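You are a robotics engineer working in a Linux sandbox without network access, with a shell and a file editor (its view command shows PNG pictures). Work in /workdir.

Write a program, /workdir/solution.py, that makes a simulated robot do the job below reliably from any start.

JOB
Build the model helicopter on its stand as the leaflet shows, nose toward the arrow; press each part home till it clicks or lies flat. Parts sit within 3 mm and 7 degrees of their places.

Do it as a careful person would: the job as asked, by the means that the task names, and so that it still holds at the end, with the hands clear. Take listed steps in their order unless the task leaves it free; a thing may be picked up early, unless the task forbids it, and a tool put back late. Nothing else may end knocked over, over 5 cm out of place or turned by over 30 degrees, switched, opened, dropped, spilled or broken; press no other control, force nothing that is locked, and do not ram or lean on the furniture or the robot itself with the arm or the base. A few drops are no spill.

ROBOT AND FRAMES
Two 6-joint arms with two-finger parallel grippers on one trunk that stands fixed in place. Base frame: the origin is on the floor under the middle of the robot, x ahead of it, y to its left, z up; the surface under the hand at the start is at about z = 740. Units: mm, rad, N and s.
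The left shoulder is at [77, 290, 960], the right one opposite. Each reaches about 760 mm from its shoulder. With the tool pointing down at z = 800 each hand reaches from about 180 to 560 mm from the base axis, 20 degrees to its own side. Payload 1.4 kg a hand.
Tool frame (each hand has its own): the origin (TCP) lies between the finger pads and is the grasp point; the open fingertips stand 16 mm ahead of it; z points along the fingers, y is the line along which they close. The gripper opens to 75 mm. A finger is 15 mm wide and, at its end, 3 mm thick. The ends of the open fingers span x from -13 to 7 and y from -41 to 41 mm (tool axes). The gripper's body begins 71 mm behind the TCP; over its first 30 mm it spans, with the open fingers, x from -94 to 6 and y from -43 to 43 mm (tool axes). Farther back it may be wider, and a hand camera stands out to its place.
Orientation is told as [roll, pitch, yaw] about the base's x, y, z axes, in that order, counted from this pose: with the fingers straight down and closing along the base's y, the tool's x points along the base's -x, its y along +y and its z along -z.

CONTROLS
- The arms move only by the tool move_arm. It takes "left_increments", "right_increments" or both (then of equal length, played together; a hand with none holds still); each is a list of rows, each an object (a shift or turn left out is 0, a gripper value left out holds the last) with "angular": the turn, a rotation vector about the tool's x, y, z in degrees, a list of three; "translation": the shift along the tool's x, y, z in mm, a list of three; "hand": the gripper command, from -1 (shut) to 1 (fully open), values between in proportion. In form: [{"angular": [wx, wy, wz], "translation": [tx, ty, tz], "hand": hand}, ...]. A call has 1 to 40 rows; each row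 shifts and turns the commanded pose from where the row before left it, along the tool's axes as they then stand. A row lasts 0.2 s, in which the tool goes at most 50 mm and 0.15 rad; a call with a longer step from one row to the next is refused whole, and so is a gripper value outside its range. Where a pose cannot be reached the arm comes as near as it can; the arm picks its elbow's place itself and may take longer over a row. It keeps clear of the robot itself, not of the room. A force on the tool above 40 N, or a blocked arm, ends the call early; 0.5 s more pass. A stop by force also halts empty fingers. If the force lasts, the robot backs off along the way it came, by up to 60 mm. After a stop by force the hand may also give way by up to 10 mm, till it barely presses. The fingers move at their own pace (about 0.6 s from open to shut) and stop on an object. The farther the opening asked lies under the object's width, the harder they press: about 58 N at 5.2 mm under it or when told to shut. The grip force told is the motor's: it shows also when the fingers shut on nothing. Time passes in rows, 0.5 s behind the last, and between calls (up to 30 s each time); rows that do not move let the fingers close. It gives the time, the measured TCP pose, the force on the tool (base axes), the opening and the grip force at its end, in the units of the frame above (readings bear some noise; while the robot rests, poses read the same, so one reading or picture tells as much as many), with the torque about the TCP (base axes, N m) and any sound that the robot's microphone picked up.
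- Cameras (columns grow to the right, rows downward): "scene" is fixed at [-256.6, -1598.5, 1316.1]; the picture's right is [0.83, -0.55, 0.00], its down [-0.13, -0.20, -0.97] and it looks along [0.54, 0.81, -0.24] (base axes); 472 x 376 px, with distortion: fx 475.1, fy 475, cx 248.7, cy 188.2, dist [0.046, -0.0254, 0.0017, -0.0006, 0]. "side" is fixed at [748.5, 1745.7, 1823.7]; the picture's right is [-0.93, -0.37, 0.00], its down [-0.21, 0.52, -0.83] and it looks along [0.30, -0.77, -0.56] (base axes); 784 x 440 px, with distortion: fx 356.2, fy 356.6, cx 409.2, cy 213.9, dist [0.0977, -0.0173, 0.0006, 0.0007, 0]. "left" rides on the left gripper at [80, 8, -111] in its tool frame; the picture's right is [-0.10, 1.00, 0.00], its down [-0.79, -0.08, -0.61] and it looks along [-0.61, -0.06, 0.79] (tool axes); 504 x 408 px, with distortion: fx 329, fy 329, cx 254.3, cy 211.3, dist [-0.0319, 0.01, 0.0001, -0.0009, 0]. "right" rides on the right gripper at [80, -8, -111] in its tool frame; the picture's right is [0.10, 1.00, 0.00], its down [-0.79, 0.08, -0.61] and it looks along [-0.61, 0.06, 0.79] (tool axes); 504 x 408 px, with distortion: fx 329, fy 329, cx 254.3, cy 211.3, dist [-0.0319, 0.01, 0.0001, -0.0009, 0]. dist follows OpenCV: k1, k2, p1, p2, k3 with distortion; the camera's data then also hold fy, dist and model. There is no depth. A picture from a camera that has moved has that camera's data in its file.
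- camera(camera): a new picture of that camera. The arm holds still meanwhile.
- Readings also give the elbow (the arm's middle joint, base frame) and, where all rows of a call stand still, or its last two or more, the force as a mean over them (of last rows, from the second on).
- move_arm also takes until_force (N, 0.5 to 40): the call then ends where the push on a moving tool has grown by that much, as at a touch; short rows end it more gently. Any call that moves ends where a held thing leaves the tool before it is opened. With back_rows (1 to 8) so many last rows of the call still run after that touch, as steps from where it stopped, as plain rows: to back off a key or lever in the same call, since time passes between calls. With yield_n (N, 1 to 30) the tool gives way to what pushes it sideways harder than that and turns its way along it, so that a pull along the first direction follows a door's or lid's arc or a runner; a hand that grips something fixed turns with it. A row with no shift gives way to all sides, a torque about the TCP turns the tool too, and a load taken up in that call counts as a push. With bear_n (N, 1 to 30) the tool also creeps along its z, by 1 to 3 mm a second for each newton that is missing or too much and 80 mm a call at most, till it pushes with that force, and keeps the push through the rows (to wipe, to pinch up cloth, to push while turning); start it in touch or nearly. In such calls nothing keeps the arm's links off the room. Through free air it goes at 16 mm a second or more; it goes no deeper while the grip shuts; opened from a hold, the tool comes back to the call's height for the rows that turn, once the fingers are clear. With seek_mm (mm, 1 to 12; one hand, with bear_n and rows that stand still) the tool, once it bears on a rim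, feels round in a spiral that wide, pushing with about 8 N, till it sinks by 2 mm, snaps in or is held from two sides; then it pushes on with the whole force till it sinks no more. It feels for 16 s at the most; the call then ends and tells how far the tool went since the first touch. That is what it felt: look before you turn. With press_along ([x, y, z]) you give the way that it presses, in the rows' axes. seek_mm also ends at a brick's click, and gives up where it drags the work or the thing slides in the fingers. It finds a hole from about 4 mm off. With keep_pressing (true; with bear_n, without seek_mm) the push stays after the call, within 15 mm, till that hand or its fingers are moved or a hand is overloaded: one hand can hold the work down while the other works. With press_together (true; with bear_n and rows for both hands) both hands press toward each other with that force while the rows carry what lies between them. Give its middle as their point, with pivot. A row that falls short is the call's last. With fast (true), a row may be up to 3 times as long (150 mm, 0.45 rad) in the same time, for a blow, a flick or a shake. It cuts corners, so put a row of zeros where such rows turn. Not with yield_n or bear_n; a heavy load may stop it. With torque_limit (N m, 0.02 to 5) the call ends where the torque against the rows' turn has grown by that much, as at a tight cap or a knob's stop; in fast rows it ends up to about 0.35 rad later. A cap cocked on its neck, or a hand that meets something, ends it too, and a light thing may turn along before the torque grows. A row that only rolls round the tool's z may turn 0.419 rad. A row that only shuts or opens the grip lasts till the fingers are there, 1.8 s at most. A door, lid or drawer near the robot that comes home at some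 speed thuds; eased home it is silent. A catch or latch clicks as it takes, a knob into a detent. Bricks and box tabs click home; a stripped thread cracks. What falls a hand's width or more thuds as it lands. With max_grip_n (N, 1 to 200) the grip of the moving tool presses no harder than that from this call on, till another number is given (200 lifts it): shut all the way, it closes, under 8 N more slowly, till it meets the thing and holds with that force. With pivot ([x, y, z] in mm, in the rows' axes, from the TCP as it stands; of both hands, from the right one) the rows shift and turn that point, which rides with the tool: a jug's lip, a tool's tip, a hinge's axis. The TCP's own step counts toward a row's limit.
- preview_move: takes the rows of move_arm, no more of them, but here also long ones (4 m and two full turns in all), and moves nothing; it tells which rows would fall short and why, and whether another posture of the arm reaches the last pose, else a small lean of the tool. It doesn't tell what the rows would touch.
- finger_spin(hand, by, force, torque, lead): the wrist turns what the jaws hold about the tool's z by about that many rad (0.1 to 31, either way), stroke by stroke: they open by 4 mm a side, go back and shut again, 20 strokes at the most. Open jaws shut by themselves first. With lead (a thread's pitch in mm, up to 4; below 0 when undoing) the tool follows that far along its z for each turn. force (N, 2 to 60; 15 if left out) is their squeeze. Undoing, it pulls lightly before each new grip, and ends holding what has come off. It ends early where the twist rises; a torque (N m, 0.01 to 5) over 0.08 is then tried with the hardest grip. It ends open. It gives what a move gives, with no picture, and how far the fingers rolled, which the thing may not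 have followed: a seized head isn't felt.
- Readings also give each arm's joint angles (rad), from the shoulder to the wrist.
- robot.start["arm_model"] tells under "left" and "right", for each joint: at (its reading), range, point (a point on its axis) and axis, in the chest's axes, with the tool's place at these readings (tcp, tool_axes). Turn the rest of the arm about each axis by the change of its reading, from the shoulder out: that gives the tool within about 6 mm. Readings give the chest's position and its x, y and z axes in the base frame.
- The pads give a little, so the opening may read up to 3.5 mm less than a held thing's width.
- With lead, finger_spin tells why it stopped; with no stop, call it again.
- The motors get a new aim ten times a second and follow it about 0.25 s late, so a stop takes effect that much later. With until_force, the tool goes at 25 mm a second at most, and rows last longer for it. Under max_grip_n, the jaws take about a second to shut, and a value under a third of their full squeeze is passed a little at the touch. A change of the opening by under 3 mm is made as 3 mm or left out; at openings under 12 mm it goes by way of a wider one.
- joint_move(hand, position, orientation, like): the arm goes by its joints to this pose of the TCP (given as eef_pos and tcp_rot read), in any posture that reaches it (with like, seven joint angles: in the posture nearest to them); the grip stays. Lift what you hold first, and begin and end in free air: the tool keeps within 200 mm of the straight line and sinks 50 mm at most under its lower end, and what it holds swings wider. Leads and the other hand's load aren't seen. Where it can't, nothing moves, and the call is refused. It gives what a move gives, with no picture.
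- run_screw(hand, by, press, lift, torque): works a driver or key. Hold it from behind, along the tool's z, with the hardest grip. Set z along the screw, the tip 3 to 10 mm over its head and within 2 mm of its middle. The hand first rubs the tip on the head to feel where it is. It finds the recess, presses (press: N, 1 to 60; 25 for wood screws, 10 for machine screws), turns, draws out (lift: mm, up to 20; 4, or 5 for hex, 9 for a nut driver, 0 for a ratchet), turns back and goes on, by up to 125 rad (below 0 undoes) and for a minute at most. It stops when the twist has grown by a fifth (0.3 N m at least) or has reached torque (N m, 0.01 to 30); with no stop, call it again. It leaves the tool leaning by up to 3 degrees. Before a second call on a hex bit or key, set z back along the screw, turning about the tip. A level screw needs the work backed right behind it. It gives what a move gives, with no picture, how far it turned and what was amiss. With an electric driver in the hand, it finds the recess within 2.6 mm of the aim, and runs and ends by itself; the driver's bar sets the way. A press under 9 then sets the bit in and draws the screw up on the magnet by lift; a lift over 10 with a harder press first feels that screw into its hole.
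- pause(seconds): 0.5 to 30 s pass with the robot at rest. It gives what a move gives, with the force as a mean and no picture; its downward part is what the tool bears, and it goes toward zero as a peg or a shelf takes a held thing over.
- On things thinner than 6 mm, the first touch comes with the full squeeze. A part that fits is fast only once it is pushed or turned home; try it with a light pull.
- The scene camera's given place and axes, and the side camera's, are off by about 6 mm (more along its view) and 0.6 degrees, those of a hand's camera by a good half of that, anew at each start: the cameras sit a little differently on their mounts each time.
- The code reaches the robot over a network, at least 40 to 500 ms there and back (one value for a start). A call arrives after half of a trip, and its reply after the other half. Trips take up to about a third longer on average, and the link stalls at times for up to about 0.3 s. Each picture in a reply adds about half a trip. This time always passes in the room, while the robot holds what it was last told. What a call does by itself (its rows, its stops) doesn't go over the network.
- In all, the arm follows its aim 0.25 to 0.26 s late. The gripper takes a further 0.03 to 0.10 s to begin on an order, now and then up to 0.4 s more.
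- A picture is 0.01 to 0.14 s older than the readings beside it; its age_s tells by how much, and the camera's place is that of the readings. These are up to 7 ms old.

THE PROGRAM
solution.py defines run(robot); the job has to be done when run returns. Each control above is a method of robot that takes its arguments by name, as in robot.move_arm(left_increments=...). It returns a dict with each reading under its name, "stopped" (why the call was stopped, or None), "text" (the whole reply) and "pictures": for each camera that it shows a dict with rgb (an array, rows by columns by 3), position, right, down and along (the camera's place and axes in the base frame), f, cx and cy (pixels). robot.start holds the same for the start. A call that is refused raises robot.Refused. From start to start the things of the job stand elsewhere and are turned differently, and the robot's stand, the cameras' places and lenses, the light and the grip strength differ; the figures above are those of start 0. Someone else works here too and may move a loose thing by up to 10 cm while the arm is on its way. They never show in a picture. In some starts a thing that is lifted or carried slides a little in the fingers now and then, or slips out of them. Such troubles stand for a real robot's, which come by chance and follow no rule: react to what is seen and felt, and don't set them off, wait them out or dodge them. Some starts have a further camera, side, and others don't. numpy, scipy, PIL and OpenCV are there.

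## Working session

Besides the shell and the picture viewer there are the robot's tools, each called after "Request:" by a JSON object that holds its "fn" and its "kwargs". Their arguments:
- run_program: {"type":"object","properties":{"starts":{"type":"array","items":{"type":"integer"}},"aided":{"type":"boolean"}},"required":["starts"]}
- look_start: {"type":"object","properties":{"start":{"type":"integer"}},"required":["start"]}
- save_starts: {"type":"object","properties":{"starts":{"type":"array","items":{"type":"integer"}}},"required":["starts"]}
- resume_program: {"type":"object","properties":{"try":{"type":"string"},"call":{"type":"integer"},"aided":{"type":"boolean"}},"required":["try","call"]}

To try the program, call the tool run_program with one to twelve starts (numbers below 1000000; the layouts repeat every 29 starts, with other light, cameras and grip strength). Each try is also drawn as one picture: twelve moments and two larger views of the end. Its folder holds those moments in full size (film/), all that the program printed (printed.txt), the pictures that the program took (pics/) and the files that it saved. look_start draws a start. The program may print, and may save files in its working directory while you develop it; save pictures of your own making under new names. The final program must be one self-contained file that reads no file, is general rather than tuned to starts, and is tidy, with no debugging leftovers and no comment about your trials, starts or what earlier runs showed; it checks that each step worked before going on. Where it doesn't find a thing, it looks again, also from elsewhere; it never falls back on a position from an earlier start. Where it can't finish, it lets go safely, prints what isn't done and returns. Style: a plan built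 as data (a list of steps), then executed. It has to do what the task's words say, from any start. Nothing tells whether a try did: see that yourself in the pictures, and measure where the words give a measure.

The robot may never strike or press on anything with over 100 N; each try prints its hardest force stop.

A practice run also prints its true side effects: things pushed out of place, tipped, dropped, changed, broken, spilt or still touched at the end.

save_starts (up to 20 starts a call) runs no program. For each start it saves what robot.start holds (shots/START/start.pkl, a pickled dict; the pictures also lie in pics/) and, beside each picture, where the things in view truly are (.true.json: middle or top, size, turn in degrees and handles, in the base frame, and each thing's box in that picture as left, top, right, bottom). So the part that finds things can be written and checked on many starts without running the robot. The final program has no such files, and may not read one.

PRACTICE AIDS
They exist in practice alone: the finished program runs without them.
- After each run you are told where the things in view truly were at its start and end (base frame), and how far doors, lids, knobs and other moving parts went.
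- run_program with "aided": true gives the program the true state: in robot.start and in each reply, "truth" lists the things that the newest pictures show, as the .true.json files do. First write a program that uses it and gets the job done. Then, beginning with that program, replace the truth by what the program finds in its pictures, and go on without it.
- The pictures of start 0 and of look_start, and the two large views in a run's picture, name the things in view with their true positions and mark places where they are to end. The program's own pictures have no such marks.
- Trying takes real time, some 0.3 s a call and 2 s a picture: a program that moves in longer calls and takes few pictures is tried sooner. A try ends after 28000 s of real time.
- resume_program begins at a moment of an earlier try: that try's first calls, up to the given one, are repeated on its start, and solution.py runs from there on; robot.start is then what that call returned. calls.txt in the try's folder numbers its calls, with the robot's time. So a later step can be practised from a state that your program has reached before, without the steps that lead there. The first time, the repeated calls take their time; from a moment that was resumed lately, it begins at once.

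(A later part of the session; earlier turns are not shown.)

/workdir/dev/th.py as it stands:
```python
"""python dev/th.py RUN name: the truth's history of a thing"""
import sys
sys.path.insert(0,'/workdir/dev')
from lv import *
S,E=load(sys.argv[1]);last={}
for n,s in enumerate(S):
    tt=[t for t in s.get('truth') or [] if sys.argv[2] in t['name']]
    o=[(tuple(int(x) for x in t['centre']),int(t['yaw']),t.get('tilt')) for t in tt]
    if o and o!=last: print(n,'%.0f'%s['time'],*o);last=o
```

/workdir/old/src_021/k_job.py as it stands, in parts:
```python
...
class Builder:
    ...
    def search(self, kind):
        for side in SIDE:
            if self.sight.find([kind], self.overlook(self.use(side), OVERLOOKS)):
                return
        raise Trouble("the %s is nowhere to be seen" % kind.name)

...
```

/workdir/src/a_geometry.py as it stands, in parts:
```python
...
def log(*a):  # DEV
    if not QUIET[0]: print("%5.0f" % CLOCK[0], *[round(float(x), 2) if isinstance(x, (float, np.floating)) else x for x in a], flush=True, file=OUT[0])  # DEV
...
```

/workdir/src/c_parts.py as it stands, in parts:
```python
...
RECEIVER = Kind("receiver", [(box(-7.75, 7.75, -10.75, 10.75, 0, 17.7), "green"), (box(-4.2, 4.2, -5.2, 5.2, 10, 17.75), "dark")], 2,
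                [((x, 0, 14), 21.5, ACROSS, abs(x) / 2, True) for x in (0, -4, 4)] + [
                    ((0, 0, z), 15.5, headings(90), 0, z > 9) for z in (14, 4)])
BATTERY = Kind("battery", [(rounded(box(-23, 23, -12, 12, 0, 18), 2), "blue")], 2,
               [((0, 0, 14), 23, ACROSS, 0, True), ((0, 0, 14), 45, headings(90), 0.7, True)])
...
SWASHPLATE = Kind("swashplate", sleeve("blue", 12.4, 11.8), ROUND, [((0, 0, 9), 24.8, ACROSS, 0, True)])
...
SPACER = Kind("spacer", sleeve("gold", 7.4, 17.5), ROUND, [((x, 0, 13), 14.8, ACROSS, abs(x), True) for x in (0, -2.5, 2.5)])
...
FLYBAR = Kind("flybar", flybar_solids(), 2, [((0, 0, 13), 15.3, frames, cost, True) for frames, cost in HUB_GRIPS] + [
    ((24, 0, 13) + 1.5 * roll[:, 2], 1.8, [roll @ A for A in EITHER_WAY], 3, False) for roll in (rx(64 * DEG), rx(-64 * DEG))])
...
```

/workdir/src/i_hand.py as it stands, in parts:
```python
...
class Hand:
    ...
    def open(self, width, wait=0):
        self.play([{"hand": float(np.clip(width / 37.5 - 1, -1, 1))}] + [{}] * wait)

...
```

```bash
cd /workdir; cat dev/stands.py; python dev/stands.py; cat dev/plantest.py; cat dev/t12.py; cat dev/ck.py
```

```text
import sys;sys.path.insert(0,'/workdir/dev')
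from plantest import *
for s in range(29):
    w=layout(s);T=w.stand.T;out=[]
    for i in (0,1,2,3,4,5,6,7,8,10,13):
        st=PLAN[i];l=w.after(PLAN[:i]);l.things=l.model()
        P=Planner(l,st);g=P.goal
        while True:
            h,k=np.unravel_index((g.cost+P.costs[g.grip]).argmin(),g.cost.shape)
            if g.confirm(k): break
        c=g.cost[h,k]+P.costs[g.grip[k]];out.append('%4.1f'%c)
    tail=move(w.seat(PLAN[8]),TAIL.shape.vertices)[:,0].min();nose=move(w.seat(PLAN[7]),CANOPY.shape.vertices)[:,0].min()
    print('%2d'%s,T[:2,3].round(),'%4.0f'%np.degrees(np.arctan2(T[1,0],T[0,0])),'tail %.0f nose %.0f'%(tail,nose),' '.join(out),flush=True)
 0 [475. -10.]  -90 tail 455 nose 452  0.1  0.2  0.9  0.8  0.9  0.9  0.9  0.5  0.1  1.6  1.1
 1 [487.  53.]   87 tail 476 nose 458  0.0  0.1  0.9  0.8  0.9  1.3  0.9  0.5  0.0  1.4  1.0
 2 [385.  79.]   47 tail 435 nose 287  0.0  0.0  0.8  0.8  0.9  0.9  0.8  0.3  0.0  0.9  0.4
 3 [371.  -3.]   91 tail 348 nose 349  0.0  0.0  0.8  0.8  0.9  0.9  0.8  0.4  0.1  0.9  0.5
 4 [475. -10.]  -90 tail 455 nose 452  0.1  0.2  0.9  0.8  0.9  0.9  0.9  0.5  0.1  1.6  1.1
 5 [512. -97.]  105 tail 448 nose 501  0.0  0.0  0.8  0.8  0.9  0.9  0.9  0.3  1.0  1.9  1.0
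 6 [514. 154.]  -90 tail 494 nose 491  0.0  0.0  0.8  0.8  1.0  0.9  0.9  0.3  0.3  1.1  0.8
 7 [475.  40.]  -90 tail 455 nose 452  0.0  0.0  0.8  0.9  1.0  0.9  0.9  0.5  0.1  1.1  1.0
 8 [475. -10.]  -90 tail 455 nose 452  0.1  0.2  0.9  0.8  0.9  0.9  0.9  0.5  0.1  1.6  1.1
 9 [ 507. -105.] -100 tail 457 nose 492  0.0  0.0  0.9  0.8  0.9  2.7  0.9  1.2  0.1  1.2  0.9
10 [475. -60.]  -90 tail 455 nose 452  0.0  0.0  0.8  0.8  0.9  1.1  0.9  0.5  0.1  1.4  0.8
11 [336.  -1.]  162 tail 135 nose 373  0.0  0.0  0.8  0.8  0.9  0.9  0.8  0.3  2.5  0.9  0.5
12 [525. 140.]  -90 tail 505 nose 502  0.0  0.0  0.8  0.9  1.3  0.9  0.9  0.3  2.2  1.2  1.0
13 [ 422. -118.]  -76 tail 434 nose 375  0.0  0.0  0.8  0.8  0.9  0.9  0.8  0.3  0.0  0.9  0.4
14 [394.  27.]   -4 tail 474 nose 255  0.0  0.0  0.8  0.8  0.9  0.9  0.8  1.9  0.2  1.0  0.5
15 [475. -10.]  -90 tail 455 nose 452  0.1  0.2  0.9  0.8  0.9  0.9  0.9  0.5  0.1  1.6  1.1
16 [441.  36.]    6 tail 520 nose 302  0.0  0.0  0.8  0.8  1.2  0.9  0.9  0.5  1.7  1.2  0.6
17 [421.  35.]  165 tail 217 nose 459  0.0  0.0  0.8  0.8  0.9  1.4  0.8  0.6  0.1  1.1  0.5
18 [457. -22.]  -89 tail 440 nose 432  0.0  0.0  0.8  0.8  0.9  0.9  0.9  0.5  0.1  1.2  0.9
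19 [525. -60.]  -90 tail 505 nose 502  0.5  0.8  2.2  1.0  1.0  2.5  1.2  1.5  0.0  1.9  1.2
20 [385.  88.]  161 tail 185 nose 421  0.0  0.0  0.8  0.8  0.9  0.9  0.8  0.3  0.1  0.9  0.5
21 [479. -79.]  -89 tail 462 nose 454  0.0  0.0  0.8  0.8  0.9  1.4  0.9  0.5  0.0  1.3  0.8
22 [395.  27.]    8 tail 474 nose 257  0.0  0.0  0.8  0.8  0.9  0.9  0.8  1.8  0.1  0.9  0.5
23 [475. -10.]  -90 tail 455 nose 452  0.1  0.2  0.9  0.8  0.9  0.9  0.9  0.5  0.1  1.6  1.1
24 [452. -84.]  -83 tail 452 nose 417  0.0  0.0  0.8  0.8  0.9  0.9  0.8  0.3  0.0  1.1  0.5
25 [447.  -7.]   96 tail 409 nose 429  0.0  0.0  0.8  0.8  0.9  0.9  0.9  0.4  0.1  1.3  0.9
26 [387. -33.]   21 tail 460 nose 256  0.0  0.0  0.8  0.8  0.9  0.9  0.8  0.3  0.2  1.0  0.5
27 [396. -79.] -180 tail 185 nose 442  0.0  0.0  0.8  0.8  0.9  0.9  0.8  0.3  1.1  0.9  0.5
28 [541. 156.]  -90 tail 521 nose 518  0.0  0.0  0.8  0.9  1.2  0.9  0.9  0.3  3.3  2.2  1.4
import sys,json,glob,time
sys.path.insert(0,'/workdir/src')
from k_job import *
np.set_printoptions(precision=1,suppress=True,linewidth=220)
K={'building stand':STAND,'flight battery':BATTERY,'swashplate':SWASHPLATE,'lower rotor':LOWER_ROTOR,'upper rotor':UPPER_ROTOR,'rotor spacer':SPACER,'landing gear':GEAR,'helicopter frame':FRAME,'main shaft':SHAFT,'tail boom':TAIL,'shaft block':BLOCK,'motor':MOTOR,'receiver':RECEIVER,'canopy':CANOPY,'flybar':FLYBAR}
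def truth_pose(t,alt=0):
    k=K[t['name']];rest=k.rests[0][0]
    if k is TAIL and t['tilt']: rest=k.rests[1+alt][0]
    if k is SHAFT and not t['tilt']: rest=lifted(IN_BLOCK,TABLE)
    if k is MOTOR and not t['tilt']: rest=k.rests[1][0]
    T=placed(0,0,t['yaw']*DEG,rest);T[:2,3]+=np.array(t['centre'][:2])-move(T,k.shape.middle)[:2];return k,T
def layout(s):
    th={}
    for f in glob.glob(f'/workdir/shots/{s}/pics/*.true.json'):
        for t in json.load(open(f))['things']: th[t['name'],tuple(t['centre'])]=t
    w=World();w.things=[Thing(*truth_pose(t,s%2)) for t in th.values() if t['name'] in K]
    w.set_stand([t for t in w.things if t.kind is STAND][0]);return w
def lean(T): return '%+d'%(np.degrees(np.arccos(-T[2,2]))*(-1 if T[2,0]>0 else 1))+('/t%d'%np.degrees(np.arcsin(T[2,1])) if abs(T[2,1])>.05 else '')
def desc(p): return ' '.join('SW:'+a.side[0]+lean(a.tool)+'@%d'%norm((a.end-a.tool)[:3,3]) if isinstance(a,Push) else a.side[0]+lean(a.tool)+('s%d'%(a.skew/DEG) if a.skew else '')+('b' if not a.fits else '') for a in p)
def do(w,part,moves):
    w.things.remove(part);T=moves[0].after if isinstance(moves[0],Push) else moves[1].station.T
    w.things.append(Thing(part.kind,T))
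if __name__=='__main__':
  for s in (map(int,sys.argv[1:]) if sys.argv[1:] else range(29)):
    w=layout(s);out=[];t0=time.time();b=Builder.__new__(Builder);b.world=w;b.early_moves_left={st:4 for st in PLAN}
    for i,st in enumerate(PLAN):
        while (e:=min(b.early_moves(),key=lambda a:a[0],default=None)):
            e=(e[2],e[3],e[1]);b.early_moves_left[e[0]]-=1
            out.append('[%d:%s %.0f %s]'%(i,e[1].kind.name[:5],e[1].later,desc(e[2])));do(w,*e[1:])
        c=w.loose(st.kind)
        if c:
            (cost,p),part=min(((Planner(w,st,x).solve(),x) for x in c),key=lambda a:a[0][0])
            if cost>(12 if st.kind not in(MOTOR,SHAFT,TAIL) else 16): out.append('%s %.0f(%s)'%(st.kind.name[:5],cost,desc(p)))
            w.things.remove(part)
        else: out.append(st.kind.name[:5]+'?')
        w.build(st)
    print(s,'%ds'%(time.time()-t0),'; '.join(out),flush=True)
import sys;sys.path.insert(0,'/workdir/dev')
from plantest import *
for s in map(int,sys.argv[1:]):
    w=layout(s)
    img=np.full((900,1100,3),230,np.uint8)
    P=lambda p:(int(550-p[1]*1.2),int(1030-p[0]*1.2))
    for t in w.things:
        for c,col in t.kind.shape.pieces:
            pts=np.array([P(p) for p in move(t.T,c)]);cv2.fillConvexPoly(img,cv2.convexHull(pts),{'red':(40,40,220),'dark':(30,30,30),'blue':(200,80,30),'gold':(30,180,220),'green':(40,160,40)}.get(col,(150,150,150)))
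        print(t.kind.name,t.T[:3,3],'%.0f'%np.degrees(np.arctan2(t.T[1,0],t.T[0,0])))
    for sd in SIDE: cv2.circle(img,P(shoulder(sd)),int(685*1.2),(0,0,255),1)
    cv2.imwrite('v/a.png',img)
"""helpers to open checkpoints offline"""
import sys,glob
sys.path.insert(0,'/workdir/src');sys.path.insert(0,'/workdir/dev')
from z_dev import *
import z_dev
def checks(run): return pickle.load(open((glob.glob('/workdir/runs/%s/log.pkl'%run)+glob.glob('/workdir/runs/%s*/log.pkl'%run))[0],'rb'))
def at(run,call):
    c=[c for c in checks(run)[2] if c[0]==call][-1];return upgrade(restore(c[3],None)[0])
def pic(s,held=None): return Picture(s['data'],s['side'],s['opening'],s['table'],held)
```

```bash
cd /workdir; export OMP_NUM_THREADS=1; (python dev/plantest.py 0 1 2 3 5 6 7 9 10 11 12 13 14 16 > v/pt1.txt 2>&1 &); (python dev/plantest.py 17 18 19 20 21 22 23 24 25 26 27 28 4 8 15 > v/pt2.txt 2>&1 &); python dev/t12.py 11; python dev/sm.py 034_start11 tail | cut -c1-400
```

```text
stand [336.  -1. 740.] 162
battery [274. 200. 740.] -106
swashplate [ 297. -209.  740.] 68
lower rotor [618. 142. 740.] -90
spacer [ 549. -423.  740.] 28
upper rotor [ 664. -141.  740.] -77
landing gear [433.  211.  739.9] 48
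frame [550. 203. 740.] -84
motor [ 465.2 -146.8  749.1] 38
motor [ 473.6 -320.5  749.1] -92
main shaft [ 525.4 -235.6  770.3] -94
receiver [ 295. -278.  740.] 158
tail boom [535.7 -59.6 748.8] 96
canopy [465. 416. 740.] -33
flybar [571. -72. 740.] -92
shaft block [ 572. -280.  740.] -90
##### 034_start11
312/121 tail boom l+39/t34w5 l+39/t34w5 l-44/t-44w5 l+45/t45w5 r+25w15 r+25w15: q0.7
362/134 tail boom l+39/t34w4 l-44/t-44w5 l+45/t45w5 r+25w15 r+25w15:
388/148 frame l+0w32 l+0w32: q0.82
427/165 frame l+0w31: |2 SNAP P18 h0.2 R[0.2 0.3 -0.1 0 0 0.5] q 0.75 0.78
468/187 motor r+35w18 r-54w18: q0.69
509/202 motor r-54w17: |10 L4 s1 SNAP P13 h0.6 R[0 0.5 0 0 -0.8 -1.2] q 0.77 0.84
566/229 motor r+0w18 r+0w18 l+45w18 l-45w18: q0.81
598/242 motor r+0w17 l+45w18 l-45w18:
628/258 motor l+45w18 l-45w18: q0.62
671/274 motor l-45w17: |10 L5 s2 SNAP P13 h0.7 R[0.2 -0.1 0 0 0.3 -0.7] q 0.76 0.86
728/300 receiver r-4w21 r-4w21: q0.75
764/314 receiver r-5w21: |5 L6 s1 SNAP P13 h-0.0 R[0.2 -0.4 0.1 0.1 0.1 0.6] q 0.73 0.83
816/340 battery l+4w23 l+4w23: q0.91
852/353 battery l+5w22: |0 s0 P8 h0.2 R[-0.5 -0.1 0.2 -0.8 0.3 1.3] q 0.71 0.89
887/371 main shaft r+0w5 r+0w5 r+45w5 r-59w5: q0.36
933/387 main shaft r+0w4 r+50w5 r-54w5:
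965/404 main shaft r+50w5 r-54w5: q0.49
1003/418 main shaft r-54w4: |21 L1 s2 SNAP P18 h0.7 R[-0.6 -0.6 0 0.1 0.4 2.1] q 0.75 0.66
1059/444 canopy l+4s-18w46 l+4w46: q0.58
1095/457 canopy l+4w46: |13 s2 SNAP P18 h0.4 R[2.1 -1 0.3 2 0.4 1.4] q 0.66 0.77
1142/481 tail boom l-44/t-44w5 l+45/t45w5 r+25w15 r+25w15: q0.71
1178/496 tail boom l+45/t44w4 r+25w15 r+25w15: {not there} {find tail boom 0.59 0.14 0.12 0.11 0.12 0.09 0.06 [366.3 -262.2 748.8]}
1217/515 tail boom r+46/t-44w5 r+45/t45w5 r+25w15 r+25w15: q0.62
1263/530 tail boom r+44/t44w4 r+25w15 r+25w15:
1293/545 tail boom r+25w15 r+25w15: q0.72
1320/558 tail boom r+24w15: SLID(0.35 0.74 101 [-0.2 12.2 1.5 -1.4 0 -1.2])
1337/564 tail boom r+12w15: |13 L2 s6 {> right hand OOR: row 4 (row 4: the arm would meet the robot's body; short by 4.0 mm and 0} {> right hand OOR: row 1 (row 1: the arm would meet the robot's body; short by 4.0 mm and 0} {> right hand OOR: row 1 (row 1: the arm would meet the robot's body; short by 5.0 mm and 0} P35 h-4.1
1387/592 tail boom r+12w15: |3 s-2 P8 h-7.7
1423/610 tail boom r+17w15: |7 L4 {> right hand OOR: row 3 (row 3: the arm would meet the robot's body; short by 5.0 mm and 0} {> right hand OOR: row 1 (row 1: the arm would meet the robot's body; short by 5.0 mm and 0} {> right hand OOR: row 1 (row 1: the arm would meet the robot's body; short by 4.0 mm and 0} P35 h0.6
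1477/638 tail boom r+14w15 r+25w15 r+25w15: {> right hand OOR: row 8 (row 8: joint 4 at its end (1 is at the shoulder); short by 4.0 mm} {wide None 0.73} {not there} {find tail boom 0.56 0.04 0.08 0.18 0.07 0.11 0.06 [367.7 -270.3 740]}
1511/654 tail boom r+19w15 r+19w15: q0.76
1534/664 tail boom r+20w15: |10 L1 s3 P8 h-8.1
1579/683 tail boom r+20w15: SLID(0.22 0.36 139 [-0.5 7.7 1.1 -0.9 0.1 1.7])
1587/688 tail boom r+12w15: |13 L4
1616/701 tail boom r+10w15: SLID(0.31 0.58 107 [0.1 14.7 -0.4 7.2 -0.1 0.9])
1624/706 tail boom r-2w15 r+19w15 r+19w15:
1650/717 tail boom r+19w15 r+19w15: q0.76
1674/727 tail boom r+20w15: SLID(0.34 0.71 116 [0.3 14.1 1.1 -3.5 0 0.4])
1691/733 tail boom r+6w15 r+19w15 r+19w15: SLID(0.57 0.85 100 [-0.2 14.9 -0.2 -1.6 -0.1 -2])
1710/739 tail boom r-8w15 r+19w15 r+19w15:
1736/754 tail boom r+19w15 r+19w15: q0.71
1762/764 tail boom r+19w15: SLID(0.25 0.69 120 [0.1 14.3 2 -3.2 0.1 -0.2])
1778/770 tail boom r+5w15 r+19w15 r+19w15: SLID(0.57 0.85 102 [0.2 14.8 -0.6 -1.8 -0.1 -1.9])
1797/776 tail boom r-9w15 r+19w15 r+19w15:
1822/791 tail boom r+19w15 r+19w15: q0.7
1848/802 tail boom r+20w15: SLID(0.3 0.69 136 [0.2 12.8 1.6 -2.6 0.1 -0.7])
1868/809 tail boom r+7w15 r+19w15 r+19w15: {not there} {find tail boom 0.55 0.18 0.21 0.20 0.05 0.09 0.07 0.07 [361.6 -269 740]}
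1902/825 tail boom r+25w15 r+25w15: q0.69
1932/838 tail boom r+24w15: SLID(0.25 0.62 139 [0.4 11.9 1.7 -2.2 0.1 -0.5])
1950/844 tail boom r+13w15: |21 L1
1968/853 tail boom r+13w15:
1975/857 tail boom r+0w15 r+25w15 r+25w15: SLID(0.3 0.5 111 [0.9 0.9 1.8 -0.9 0.2 -1.2])
1991/861 tail boom r+12w15 r+25w15 r+25w15: {wide None 0.7} {not there} {find tail boom 0.29 0.04 0.29 0.11 0.03 0.05 0.08 0.09 0.08 0.15 0.05 0.06 0.05 [366.2 -27}
2016/875 tail boom r+19w15 r+19w15: q0.74
2044/887 tail boom r+20w15: SLID(0.35 0.64 137 [0 14.4 1.4 -3.3 0.1 -0.5])
2064/894 tail boom r+5w15 r+4w15 r+4w15: SLID(0.55 0.81 105 [0.1 15 -1 -3 0 0.2])
2080/899 tail boom r-9w15 r+4w15 r+4w15:
2105/913 tail boom r+4w15 r+4w15: q0.74
2135/924 tail boom r+5w15: {stand moved} |19 L1
2158/933 tail boom r+5w15: {stand moved} |16 L1 s9 {> right hand OOR: row 3 (row 3: the arm would meet the robot's body; short by 5.0 mm and 0} {> right hand OOR: row 1 (row 1: the arm would meet the robot's body; short by 4.0 mm and 0} {> right hand OOR: row 1 (row 1: the arm would meet the robot's body; short by 5.0 mm and 0} P35 h-3.2 {not there} {find tail boom 0.13 0.03 0.04 0.06 0.05 0.03 0.
```

View /workdir/v/a.png

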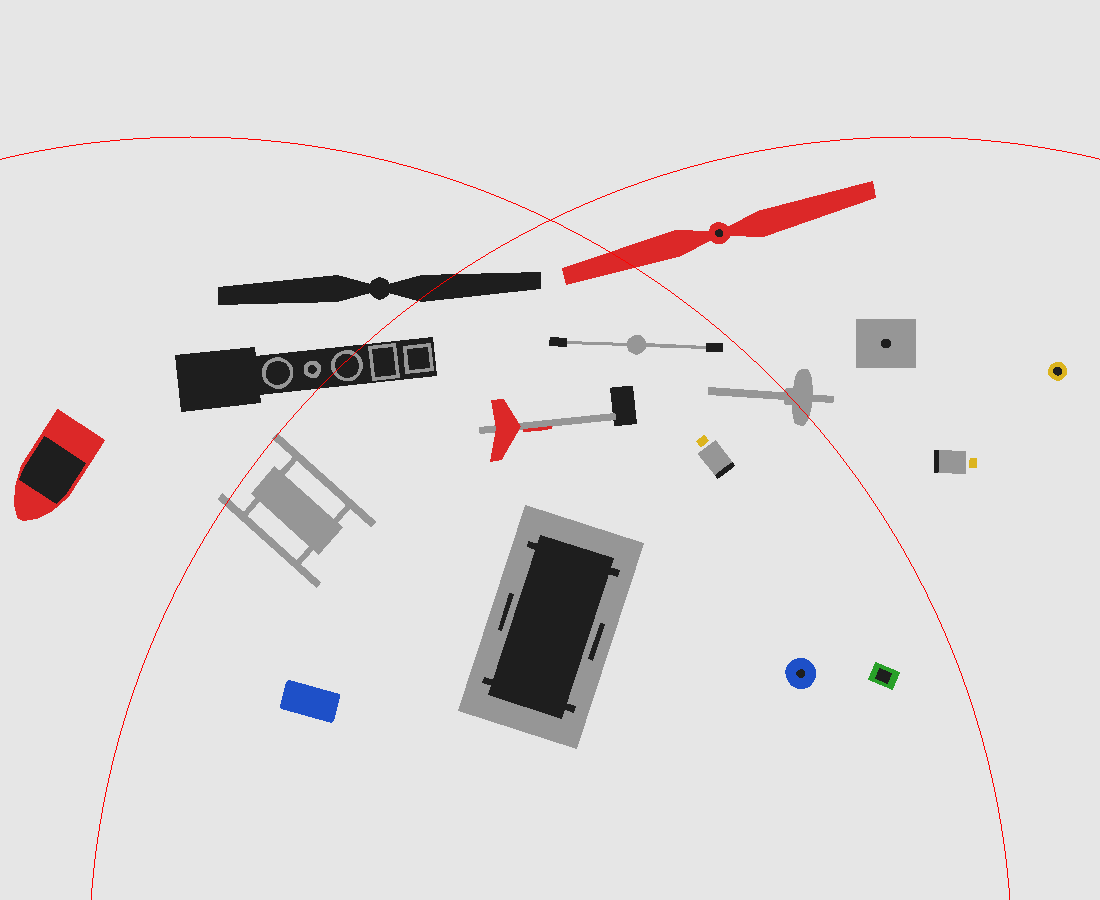

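```bash
cd /workdir; export OMP_NUM_THREADS=1; cat > dev/wid.py <<'E'
import glob,re,collections,sys
D=collections.defaultdict(list)
for f in sorted(glob.glob('/workdir/runs/03*/log.txt')+glob.glob('/workdir/runs/04*/log.txt')):
    for l in open(f):
        if l[6:8]=='==': m=re.match(r'== ([a-z ]+?) ((?:[lr][+-]|PUSH)\S*)',l[6:]);k=m and (m[1],'s' in m[2])
        m=re.search(r'shut \[.*?\] width (\S+) (\S+)',l)
        if m and k: D[k[0],float(m[2]),k[1]].append(round(float(m[1])-float(m[2]),1))
for k in sorted(D):
    v=sorted(D[k]);print(k,len(v),v[:3],v[len(v)//2],v[-5:])
E
python dev/wid.py; diff <(grep -n "body_cost" old/src_034/*.py | cut -d: -f3-) <(grep -n "body_cost" src/*.py| cut -d: -f3-); python - <<'E'
import sys;sys.path.insert(0,'/workdir/src')
from k_job import *
for k in (FLYBAR,SPACER,SWASHPLATE,BATTERY,RECEIVER):
    print(k.name,[ (r[2,:3].round(2).tolist(),round(r[2,3]-740,1)) for r,p in k.any_rests])
E
```

```text
('battery', 23.0, False) 28 [-0.1, -0.1, -0.1] 0.1 [0.2, 0.2, 0.2, 0.2, 0.2]
('battery', 45.0, False) 3 [0.1, 0.1, 0.3] 0.1 [0.1, 0.1, 0.3]
('canopy', 46.4, False) 33 [-1.2, -1.0, -0.6] -0.4 [-0.2, -0.1, 0.0, 0.0, 0.0]
('canopy', 46.4, True) 2 [-0.4, 0.5] 0.5 [-0.4, 0.5]
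('flybar', 15.3, False) 41 [-0.8, -0.7, -0.7] -0.5 [2.1, 2.1, 2.1, 2.1, 2.1]
('frame', 13.8, False) 18 [-1.5, -1.4, -1.4] -1.3 [-1.2, -1.2, -1.2, -1.2, -0.7]
('frame', 32.0, False) 12 [-0.8, -0.8, -0.8] -0.6 [-0.6, -0.6, -0.5, -0.5, -0.5]
('landing gear', 29.6, False) 28 [-0.6, -0.5, -0.5] -0.3 [-0.2, -0.2, -0.2, -0.2, -0.2]
('lower rotor', 1.4, True) 2 [-1.4, -0.7] -0.7 [-1.4, -0.7]
('lower rotor', 17.6, False) 42 [-1.6, -1.6, -1.5] -0.9 [-0.6, -0.6, -0.6, -0.5, -0.5]
('lower rotor', 20.19, False) 1 [-19.4] -19.4 [-19.4]
('main shaft', 5.4, False) 31 [-0.8, -0.8, -0.8] -0.6 [-0.4, -0.4, -0.4, -0.3, -0.3]
('main shaft', 5.4, True) 1 [-0.6] -0.6 [-0.6]
('main shaft', 13.4, False) 2 [-1.2, -1.1] -1.1 [-1.2, -1.1]
('motor', 18.0, False) 74 [-0.9, -0.9, -0.9] -0.4 [-0.1, -0.1, -0.1, 0.0, 0.1]
('motor', 18.0, True) 8 [-0.7, -0.7, -0.6] -0.5 [-0.6, -0.5, -0.5, -0.4, -0.3]
('receiver', 15.5, False) 4 [-0.5, -0.5, -0.3] -0.3 [-0.5, -0.5, -0.3, 5.7]
('receiver', 21.5, False) 30 [-0.6, -0.5, -0.5] -0.4 [-0.4, -0.4, -0.3, -0.3, -0.3]
('spacer', 14.8, False) 26 [-1.9, -1.8, -1.8] -1.2 [-0.9, -0.9, -0.9, -0.9, -0.9]
('swashplate', 24.8, False) 24 [-2.5, -2.4, -2.4] -1.4 [-1.1, -1.0, -1.0, -1.0, -1.0]
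('tail boom', 5.3, False) 23 [-0.9, -0.8, -0.7] -0.6 [-0.3, -0.3, -0.3, -0.3, -0.2]
('tail boom', 15.0, False) 32 [0.0, 0.1, 0.1] 0.2 [0.3, 0.3, 0.3, 0.3, 0.4]
('upper rotor', 1.4, False) 1 [-0.7] -0.7 [-0.7]
('upper rotor', 1.4, True) 1 [-0.7] -0.7 [-0.7]
('upper rotor', 17.37, False) 1 [-0.7] -0.7 [-0.7]
('upper rotor', 17.6, False) 43 [-1.8, -1.7, -1.6] -1.1 [-0.7, -0.7, -0.6, -0.6, -0.5]
('upper rotor', 20.19, False) 2 [-20.2, -0.4] -0.4 [-20.2, -0.4]
flybar [([0.0, 0.0, 1.0], np.float64(0.0)), ([-0.0, 0.0, -1.0], np.float64(17.4)), ([0.06, 1.0, -0.0], np.float64(7.7)), ([0.07, -0.71, -0.71], np.float64(17.7))]
spacer [([0.0, 0.0, 1.0], np.float64(0.0)), ([0.38, 0.92, -0.0], np.float64(7.4)), ([-0.0, 0.0, -1.0], np.float64(17.5))]
swashplate [([0.0, 0.0, 1.0], np.float64(0.0)), ([-0.0, 0.0, -1.0], np.float64(11.9)), ([0.92, -0.38, -0.0], np.float64(12.3))]
battery [([0.0, 0.0, 1.0], np.float64(0.0)), ([-0.0, 0.0, -1.0], np.float64(18.0)), ([0.0, 1.0, 0.0], np.float64(12.0)), ([1.0, 0.0, 0.0], np.float64(23.0))]
receiver [([0.0, 0.0, 1.0], np.float64(0.0)), ([1.0, 0.0, 0.0], np.float64(7.8)), ([-0.0, 0.0, -1.0], np.float64(17.8)), ([-0.0, -1.0, 0.0], np.float64(10.8))]
```

```bash
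cd /workdir; python dev/sm.py 034_start56 upper | cut -c1-420; python dev/th.py 034_start56 flybar | head -30
```

```text
##### 034_start56
1714/894 upper rotor PUSH:r-40/t-38@105 r+45w17 r+45w17 r+0w17 r+0w17: {pushed [-1 0.1 3.5] None} {find upper rotor 0.01 0.03 0.02 0.02 [647.2 -299.2 753.6]} {find upper rotor 0.51 0.42 0.39 0.22 0.10 0.20 0.15 0.19 0.15 0.14 0.14 0.12 0.03 0.08 [68}
1763/915 upper rotor r+45w17 r+45w17 r+0w17 r+0w17: q0.55
1785/931 upper rotor r+44w16 r+0w17 r+0w17:
1809/946 upper rotor r+0w17 r+0w17: q0.7
1831/961 upper rotor r+0w16: |15 s2 P8 h2.5 R[-0.3 -1 -0.5 1.7 0 2.7] q 0.65 0.78
1864/985 flybar r+4w15 r+4w15: {route cost 90.41 0.89} q0.39
1888/996 flybar r+4w17: {route cost 4.87 0.5} |3 s3 P32 h-3.8
1928/1020 flybar r+4w17:
1933/1025 flybar r-5w17: |4 s-2 P32 h-2.0
1970/1050 flybar r-5w17:
1975/1055 flybar r+4w17: |2 s-2 P32 h-3.0
2012/1079 flybar r+4w17 r+4w15 r+4w15:
2032/1090 flybar r+4w15 r+4w15: down [-0.7 -0.8 -9.8] None [-0.7 -0.3 5.1] {missed [-0.5 -0.9 -10.1] 26.7 [0.9 1.3 4.1]}
2051/1107 flybar r+4w15 r+4w15: down [0 -1.4 -10.5] None [0.3 0 5.1] {missed [-0.3 -1.2 -10.6] 26.0 [0.9 0.8 4.1]}
2076/1122 flybar r+14w15 r+14w15: {wide None 0.63} q0.62
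2095/1137 flybar r+15w17: |9 L14
2137/1162 flybar r+15w17: |10 L4
2160/1179 flybar r+15w17: |9 L2 P23 h-6.0
2195/1201 flybar r+15w17 r+14w15 r+14w15: {not there} {find flybar 0.41 0.23 0.01 0.00 0.40 0.39 0.28 0.22 0.33 [376.3 -276.2 740]}
2211/1212 flybar r+14w15 r+14w15: q0.54
2241/1229 flybar r+14w17: |10 L2 s1 P28 h-7.7
2284/1253 flybar r+15w17: |10 L2 s0 P23 h-10.0
2320/1276 flybar r+14w17: |9 L2
2338/1290 flybar r+14w17 l-10w15 l-10w15: SLID(0.05 0.13 187 [-1.5 -1.5 -5.2 3.8 -0.4 1.4])
2357/1303 flybar l-10w15 l-10w15: {route cost 4.65 0.5} q0.69
2398/1320 flybar l-10w17 l-14w15 l-14w15:
2419/1334 flybar l-14w15 l-14w15: q0.69
2436/1346 flybar l-14w17 l-14w15 l-14w15: SLID(0.39 0.6 154 [0.1 5.8 -0.1 -1.7 0.1 -3.7])
2455/1360 flybar l-14w15 l-14w15: q0.47
2471/1373 flybar l-15w17 l-14w15 l-14w15:
2492/1388 flybar l-14w15 l-14w15: q0.67
2508/1400 flybar l-14w17 l-14w15 l-14w15:
2528/1415 flybar l-14w15 l-14w15: q0.56
2544/1428 flybar l-14w17 l-14w15 l-14w15:
2564/1444 flybar l-14w15 l-14w15: q0.65
2580/1456 flybar l-15w17 l-14w15 l-14w15:
2596/1469 flybar l-14w15 l-14w15: q0.67
2611/1481 flybar l-15w17 l-14w15 l-14w15:
2629/1496 flybar l-14w15 l-14w15: q0.77
2650/1512 flybar l-14w14: |4 s2 SNAP P13 h-0.0 R[-0.7 -0.8 0.5 -0.2 -0.2 0.2] q 0.69 0.78 {route cost 7.65 1.01}
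0 7 ((609, -220, 749), -101, 0)
140 1499 ((608, -221, 749), -98, 1)
144 1531 ((505, -201, 748), -141, 90)
156 1650 ((504, -201, 748), -142, 90)
178 1886 ((496, -206, 749), -163, 89)
179 1894 ((389, -96, 951), 177, 89)
180 1895 ((388, -76, 924), 180, 90)
181 1930 ((386, -95, 952), 175, 90)
182 1933 ((386, -75, 921), 178, 90)
183 1936 ((399, -89, 948), 177, 90)
184 1938 ((387, -76, 926), 180, 89)
185 1972 ((395, -91, 948), 177, 91)
186 1975 ((388, -76, 921), 180, 89)
187 1978 ((385, -94, 949), 177, 89)
188 1980 ((387, -77, 925), 179, 90)
189 2022 ((354, 83, 806), -33, 89)
190 2024 ((344, 104, 773), -31, 90)
191 2032 ((342, 111, 748), -33, 90)
194 2051 ((343, 110, 748), -33, 90)
197 2076 ((342, 109, 748), -32, 90)
200 2093 ((344, 112, 748), -21, 90)
201 2100 ((396, -106, 950), -2, 90)
202 2102 ((398, -83, 924), 1, 89)
203 2139 ((395, -104, 950), -2, 90)
204 2142 ((396, -84, 917), 0, 90)
205 2162 ((396, -104, 951), -2, 90)
206 2164 ((398, -84, 922), 0, 90)
207 2202 ((370, -283, 805), 27, 89)
208 2205 ((378, -272, 774), 30, 90)
209 2211 ((388, -274, 748), 27, 90)
```

```bash
cd /workdir; awk '$1>=1440 && $1<=1660' runs/034_start56/log.txt | grep -v "leg\|model\|locate" | cut -c1-200 | head -60; python dev/th.py 034_start56 "lower rotor" | head; python dev/t12.py 27 > /dev/null
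```

```text
 1450 low [-0.3  0.1 -0.1] [0.6 0.1 0. ] h 0.72 F [-0.4  0.1  2.8]
 1450 slide [-0.3  0.1 -0.1] [0.6 0.1 0. ] h 0.72 F [-0.4  0.1  2.8]
 1453 press 8 [-0.2 -0.2  0.1] [-0.6 -0.3 -1.4] h 0.5 F [-0.8 -0.3  7.4]
 1455 relaxed [-0.8  0.1  0.2] [ 0.6 -0.4 -0. ] h 0.21 F [0.2 0.4 0.9]
 1458 RESULT swashplate [ 1.3  1.1 -0.   0.4 -0.8 -1. ] q 0.62 0.86
 1458 CHECK 745
 1458 == lower rotor PUSH:r-40/t38@59 r+40w17 r+40w17 r+4w17 r+4w17
 1493 down [ 0.5  0.  -1.1] None [-3.  -0.5  0.8]
 1496 pushed [-4.3 -5.  -2.8] None
 1499 find lower rotor 0.06 0.02 0.01 0.02 0.02 0.03 0.01 0.02 0.02 0.01 0.03 [613.9 -68.  740. ]
 1508 find lower rotor 0.59 0.34 0.32 0.17 0.13 0.13 0.30 0.27 0.15 0.21 0.20 0.14 0.13 [ 615.8 -137.5  740. ]
 1508 CHECK 765
 1508 == lower rotor r+35w17 r+35w17 r+4w17 r+4w17
 1529 down [0.6 0.2 0.3] None [-2.6 -0.2  0.5]
 1531 shut [-0.2 -0.   0.3] width 16.1 17.6 [-0.7 -0.2  0.6]
 1531 grip [-5.5  0.3 -7.9  0.8 -1.1  0.7] q 0.71 179 [np.float64(0.21), np.float64(0.71)]
 1533 CHECK 778
 1533 == lower rotor r+34w16 r+4w17 r+4w17
 1545    held q 0.79 0.79 198 [ 0.5  1.4  1.  -0.2  0.   0. ]
 1554 set down [-4.4  0.3  0.1] None [ 0.4 -0.3 -0.2]
 1558 CHECK 794
 1558 == lower rotor r+4w17 r+4w17
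 1576 down [-1.  -0.2 -1. ] None [-0.2 -0.1  0.8]
 1578 shut [0.6 0.  0.7] width 16.7 17.6 [0.4 0.1 0.3]
 1578 grip [-0.1  0.1  0.2  0.6  0.1  1. ] q 0.77 169 [np.float64(0.77), np.float64(0.76)]
 1579 CHECK 808
 1579 == lower rotor r+4w16
 1585    held q 0.69 0.77 169 [-0.3 -3.4  0.6  0.8 -0.1  0.1]
 1593 land [-0.2  0.1 -0.4] [-0.3 -0.7 48.1] h 48.2 F [0.9 0.6 0.3]
 1612 low [-0.4 -0.2 -0.3] [ 0.2 -0.6  1. ] h 1.59 F [0.2 0.3 2.3]
 1612 slide [-0.4 -0.2 -0.3] [ 0.2 -0.6  1. ] h 1.59 F [0.2 0.3 2.3]
 1616 press 8 [-0.7 -0.6 -0.7] [-0.1 -0.7 -0.2] h 1.41 F [-1.3 -1.1  6.4]
 1617 relaxed [-0.9 -0.8 -1. ] [ 0.  -1.   0.9] h 1.39 F [0.5 0.6 2. ]
 1621 RESULT lower rotor [ 0.6  0.  -1.   0.2  0.1  0.9] q 0.63 0.78
 1621 CHECK 841
 1621 == spacer r+0w14 r+0w14
 1649 down [-0.2  0.2  0. ] None [-1.9 -0.5 -0.3]
 1650 shut [-1.5 -0.8 -2. ] width 13.9 14.8 [ 0.3 -0.1  0.4]
 1650 grip [-0.2 -0.1  0.2 -0.3  0.1 -2.3] q 0.64 40 [np.float64(0.64), np.float64(0.63)]
 1651 CHECK 859
 1651 == spacer r+0w13
0 7 ((677, -25, 747), -90, 0)
50 397 ((672, -105, 747), -90, 0)
140 1499 ((624, -134, 747), -88, 0)
144 1531 ((624, -134, 747), -96, 3)
145 1542 ((386, -282, 797), -178, 3)
146 1545 ((396, -268, 767), -175, 2)
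147 1558 ((401, -266, 747), -176, 0)
150 1578 ((401, -267, 747), -176, 0)
151 1584 ((398, -103, 950), -123, 0)
152 1585 ((397, -79, 918), -119, 0)
```

View /workdir/v/a.png

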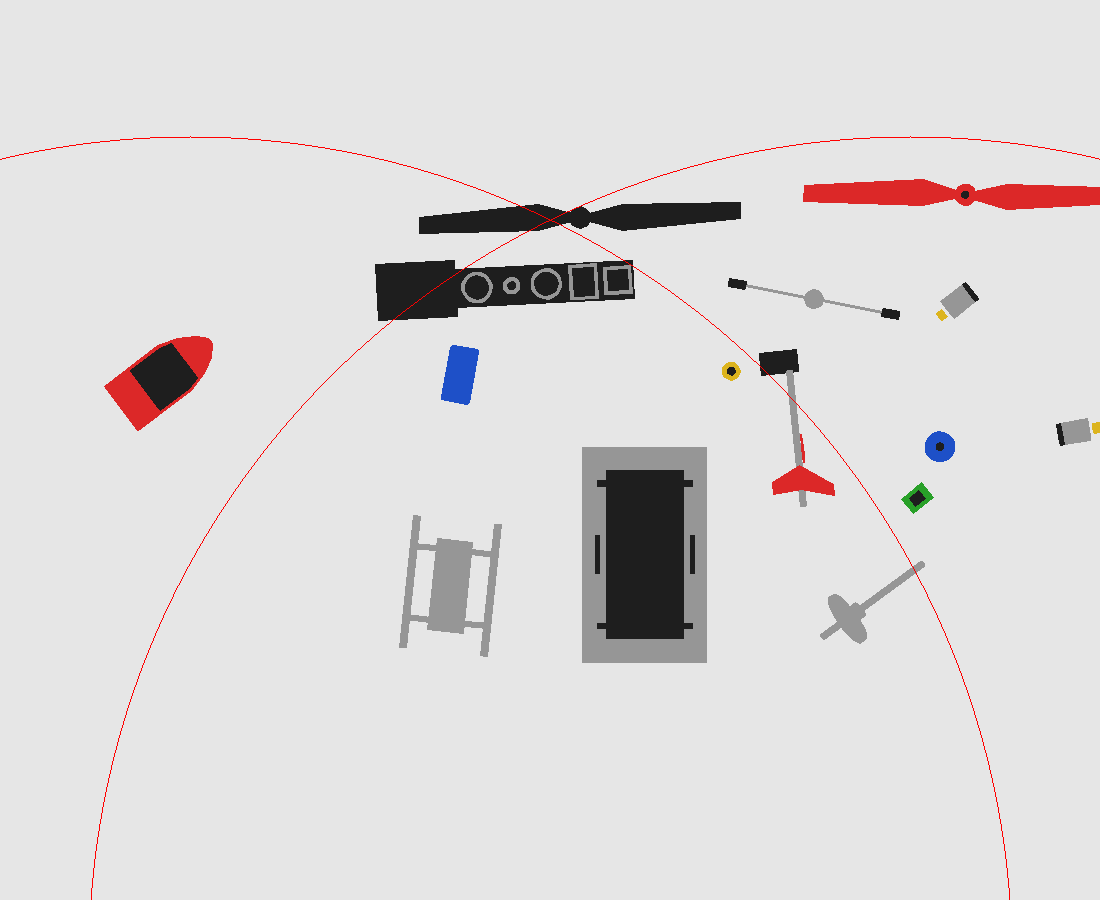

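```bash
cd /workdir; export OMP_NUM_THREADS=1; cat dev/ang.py; python dev/ang.py 030 031 034 036 2>&1 | tail -40; cat v/pt1.txt v/pt2.txt
```

```text
"""final angles of the spinning parts relative to the stand, over runs"""
import sys,glob,pickle
for f in sorted(sum((glob.glob('/workdir/runs/%s*/log.pkl'%p) for p in sys.argv[1:]),[])):
    try: S=pickle.load(open(f,'rb'))[0]
    except Exception: continue
    last={}
    for s in S:
        for t in (s['truth'] or {}).get('things',[]) if isinstance(s['truth'],dict) else (s['truth'] or []): last[t['name']]=t
    if 'flybar' in last and last['flybar']['centre'][2]>890:
        y=last['building stand']['yaw']
        print(f.split('/')[-2],[(round((last[n]['yaw']-y+90)%180-90),last[n]['centre'][2]) for n in ('lower rotor','upper rotor','flybar')])
030_start15 [(60, 851.0), (-27, 883.0), (0, 900.0)]
030_start17 [(60, 851.0), (-27, 883.0), (0, 900.0)]
030_start19 [(57, 851.0), (-29, 883.0), (-1, 900.0)]
030_start20 [(59, 851.0), (-25, 883.0), (1, 900.0)]
030_start21 [(60, 851.0), (-28, 883.0), (1, 900.0)]
031_start10 [(58, 851.0), (-27, 883.0), (0, 900.0)]
031_start13 [(60, 851.0), (-26, 883.0), (1, 900.0)]
031_start18 [(61, 851.0), (-26, 883.0), (0, 900.0)]
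031_start24 [(64, 851.0), (-23, 883.0), (1, 900.0)]
031_start25 [(59, 851.0), (-25, 883.0), (1, 900.0)]
031_start26 [(61, 851.0), (-26, 883.0), (0, 900.0)]
031_start9 [(62, 851.0), (-27, 883.0), (0, 900.0)]
034_start1 [(60, 851.0), (-26, 883.0), (1, 900.0)]
034_start29 [(62, 851.0), (-25, 883.0), (0, 900.0)]
034_start31 [(61, 851.0), (-26, 883.0), (0, 900.0)]
034_start41 [(59, 851.0), (-27, 883.0), (-2, 900.0)]
034_start51 [(59, 851.0), (-27, 883.0), (-2, 900.0)]
034_start56 [(63, 851.0), (48, 883.0), (1, 900.0)]
036_start28 [(60, 851.0), (-28, 883.0), (-1, 900.0)]
0 28s lower 13(l+45 l+45 r-14 r-14); upper 17(r+40 r+40)
1 15s [0:flyba 20 l+35 l+35 l-10 l-10]; space?; upper 14(r+45 r+45 l-14 l-14)
```

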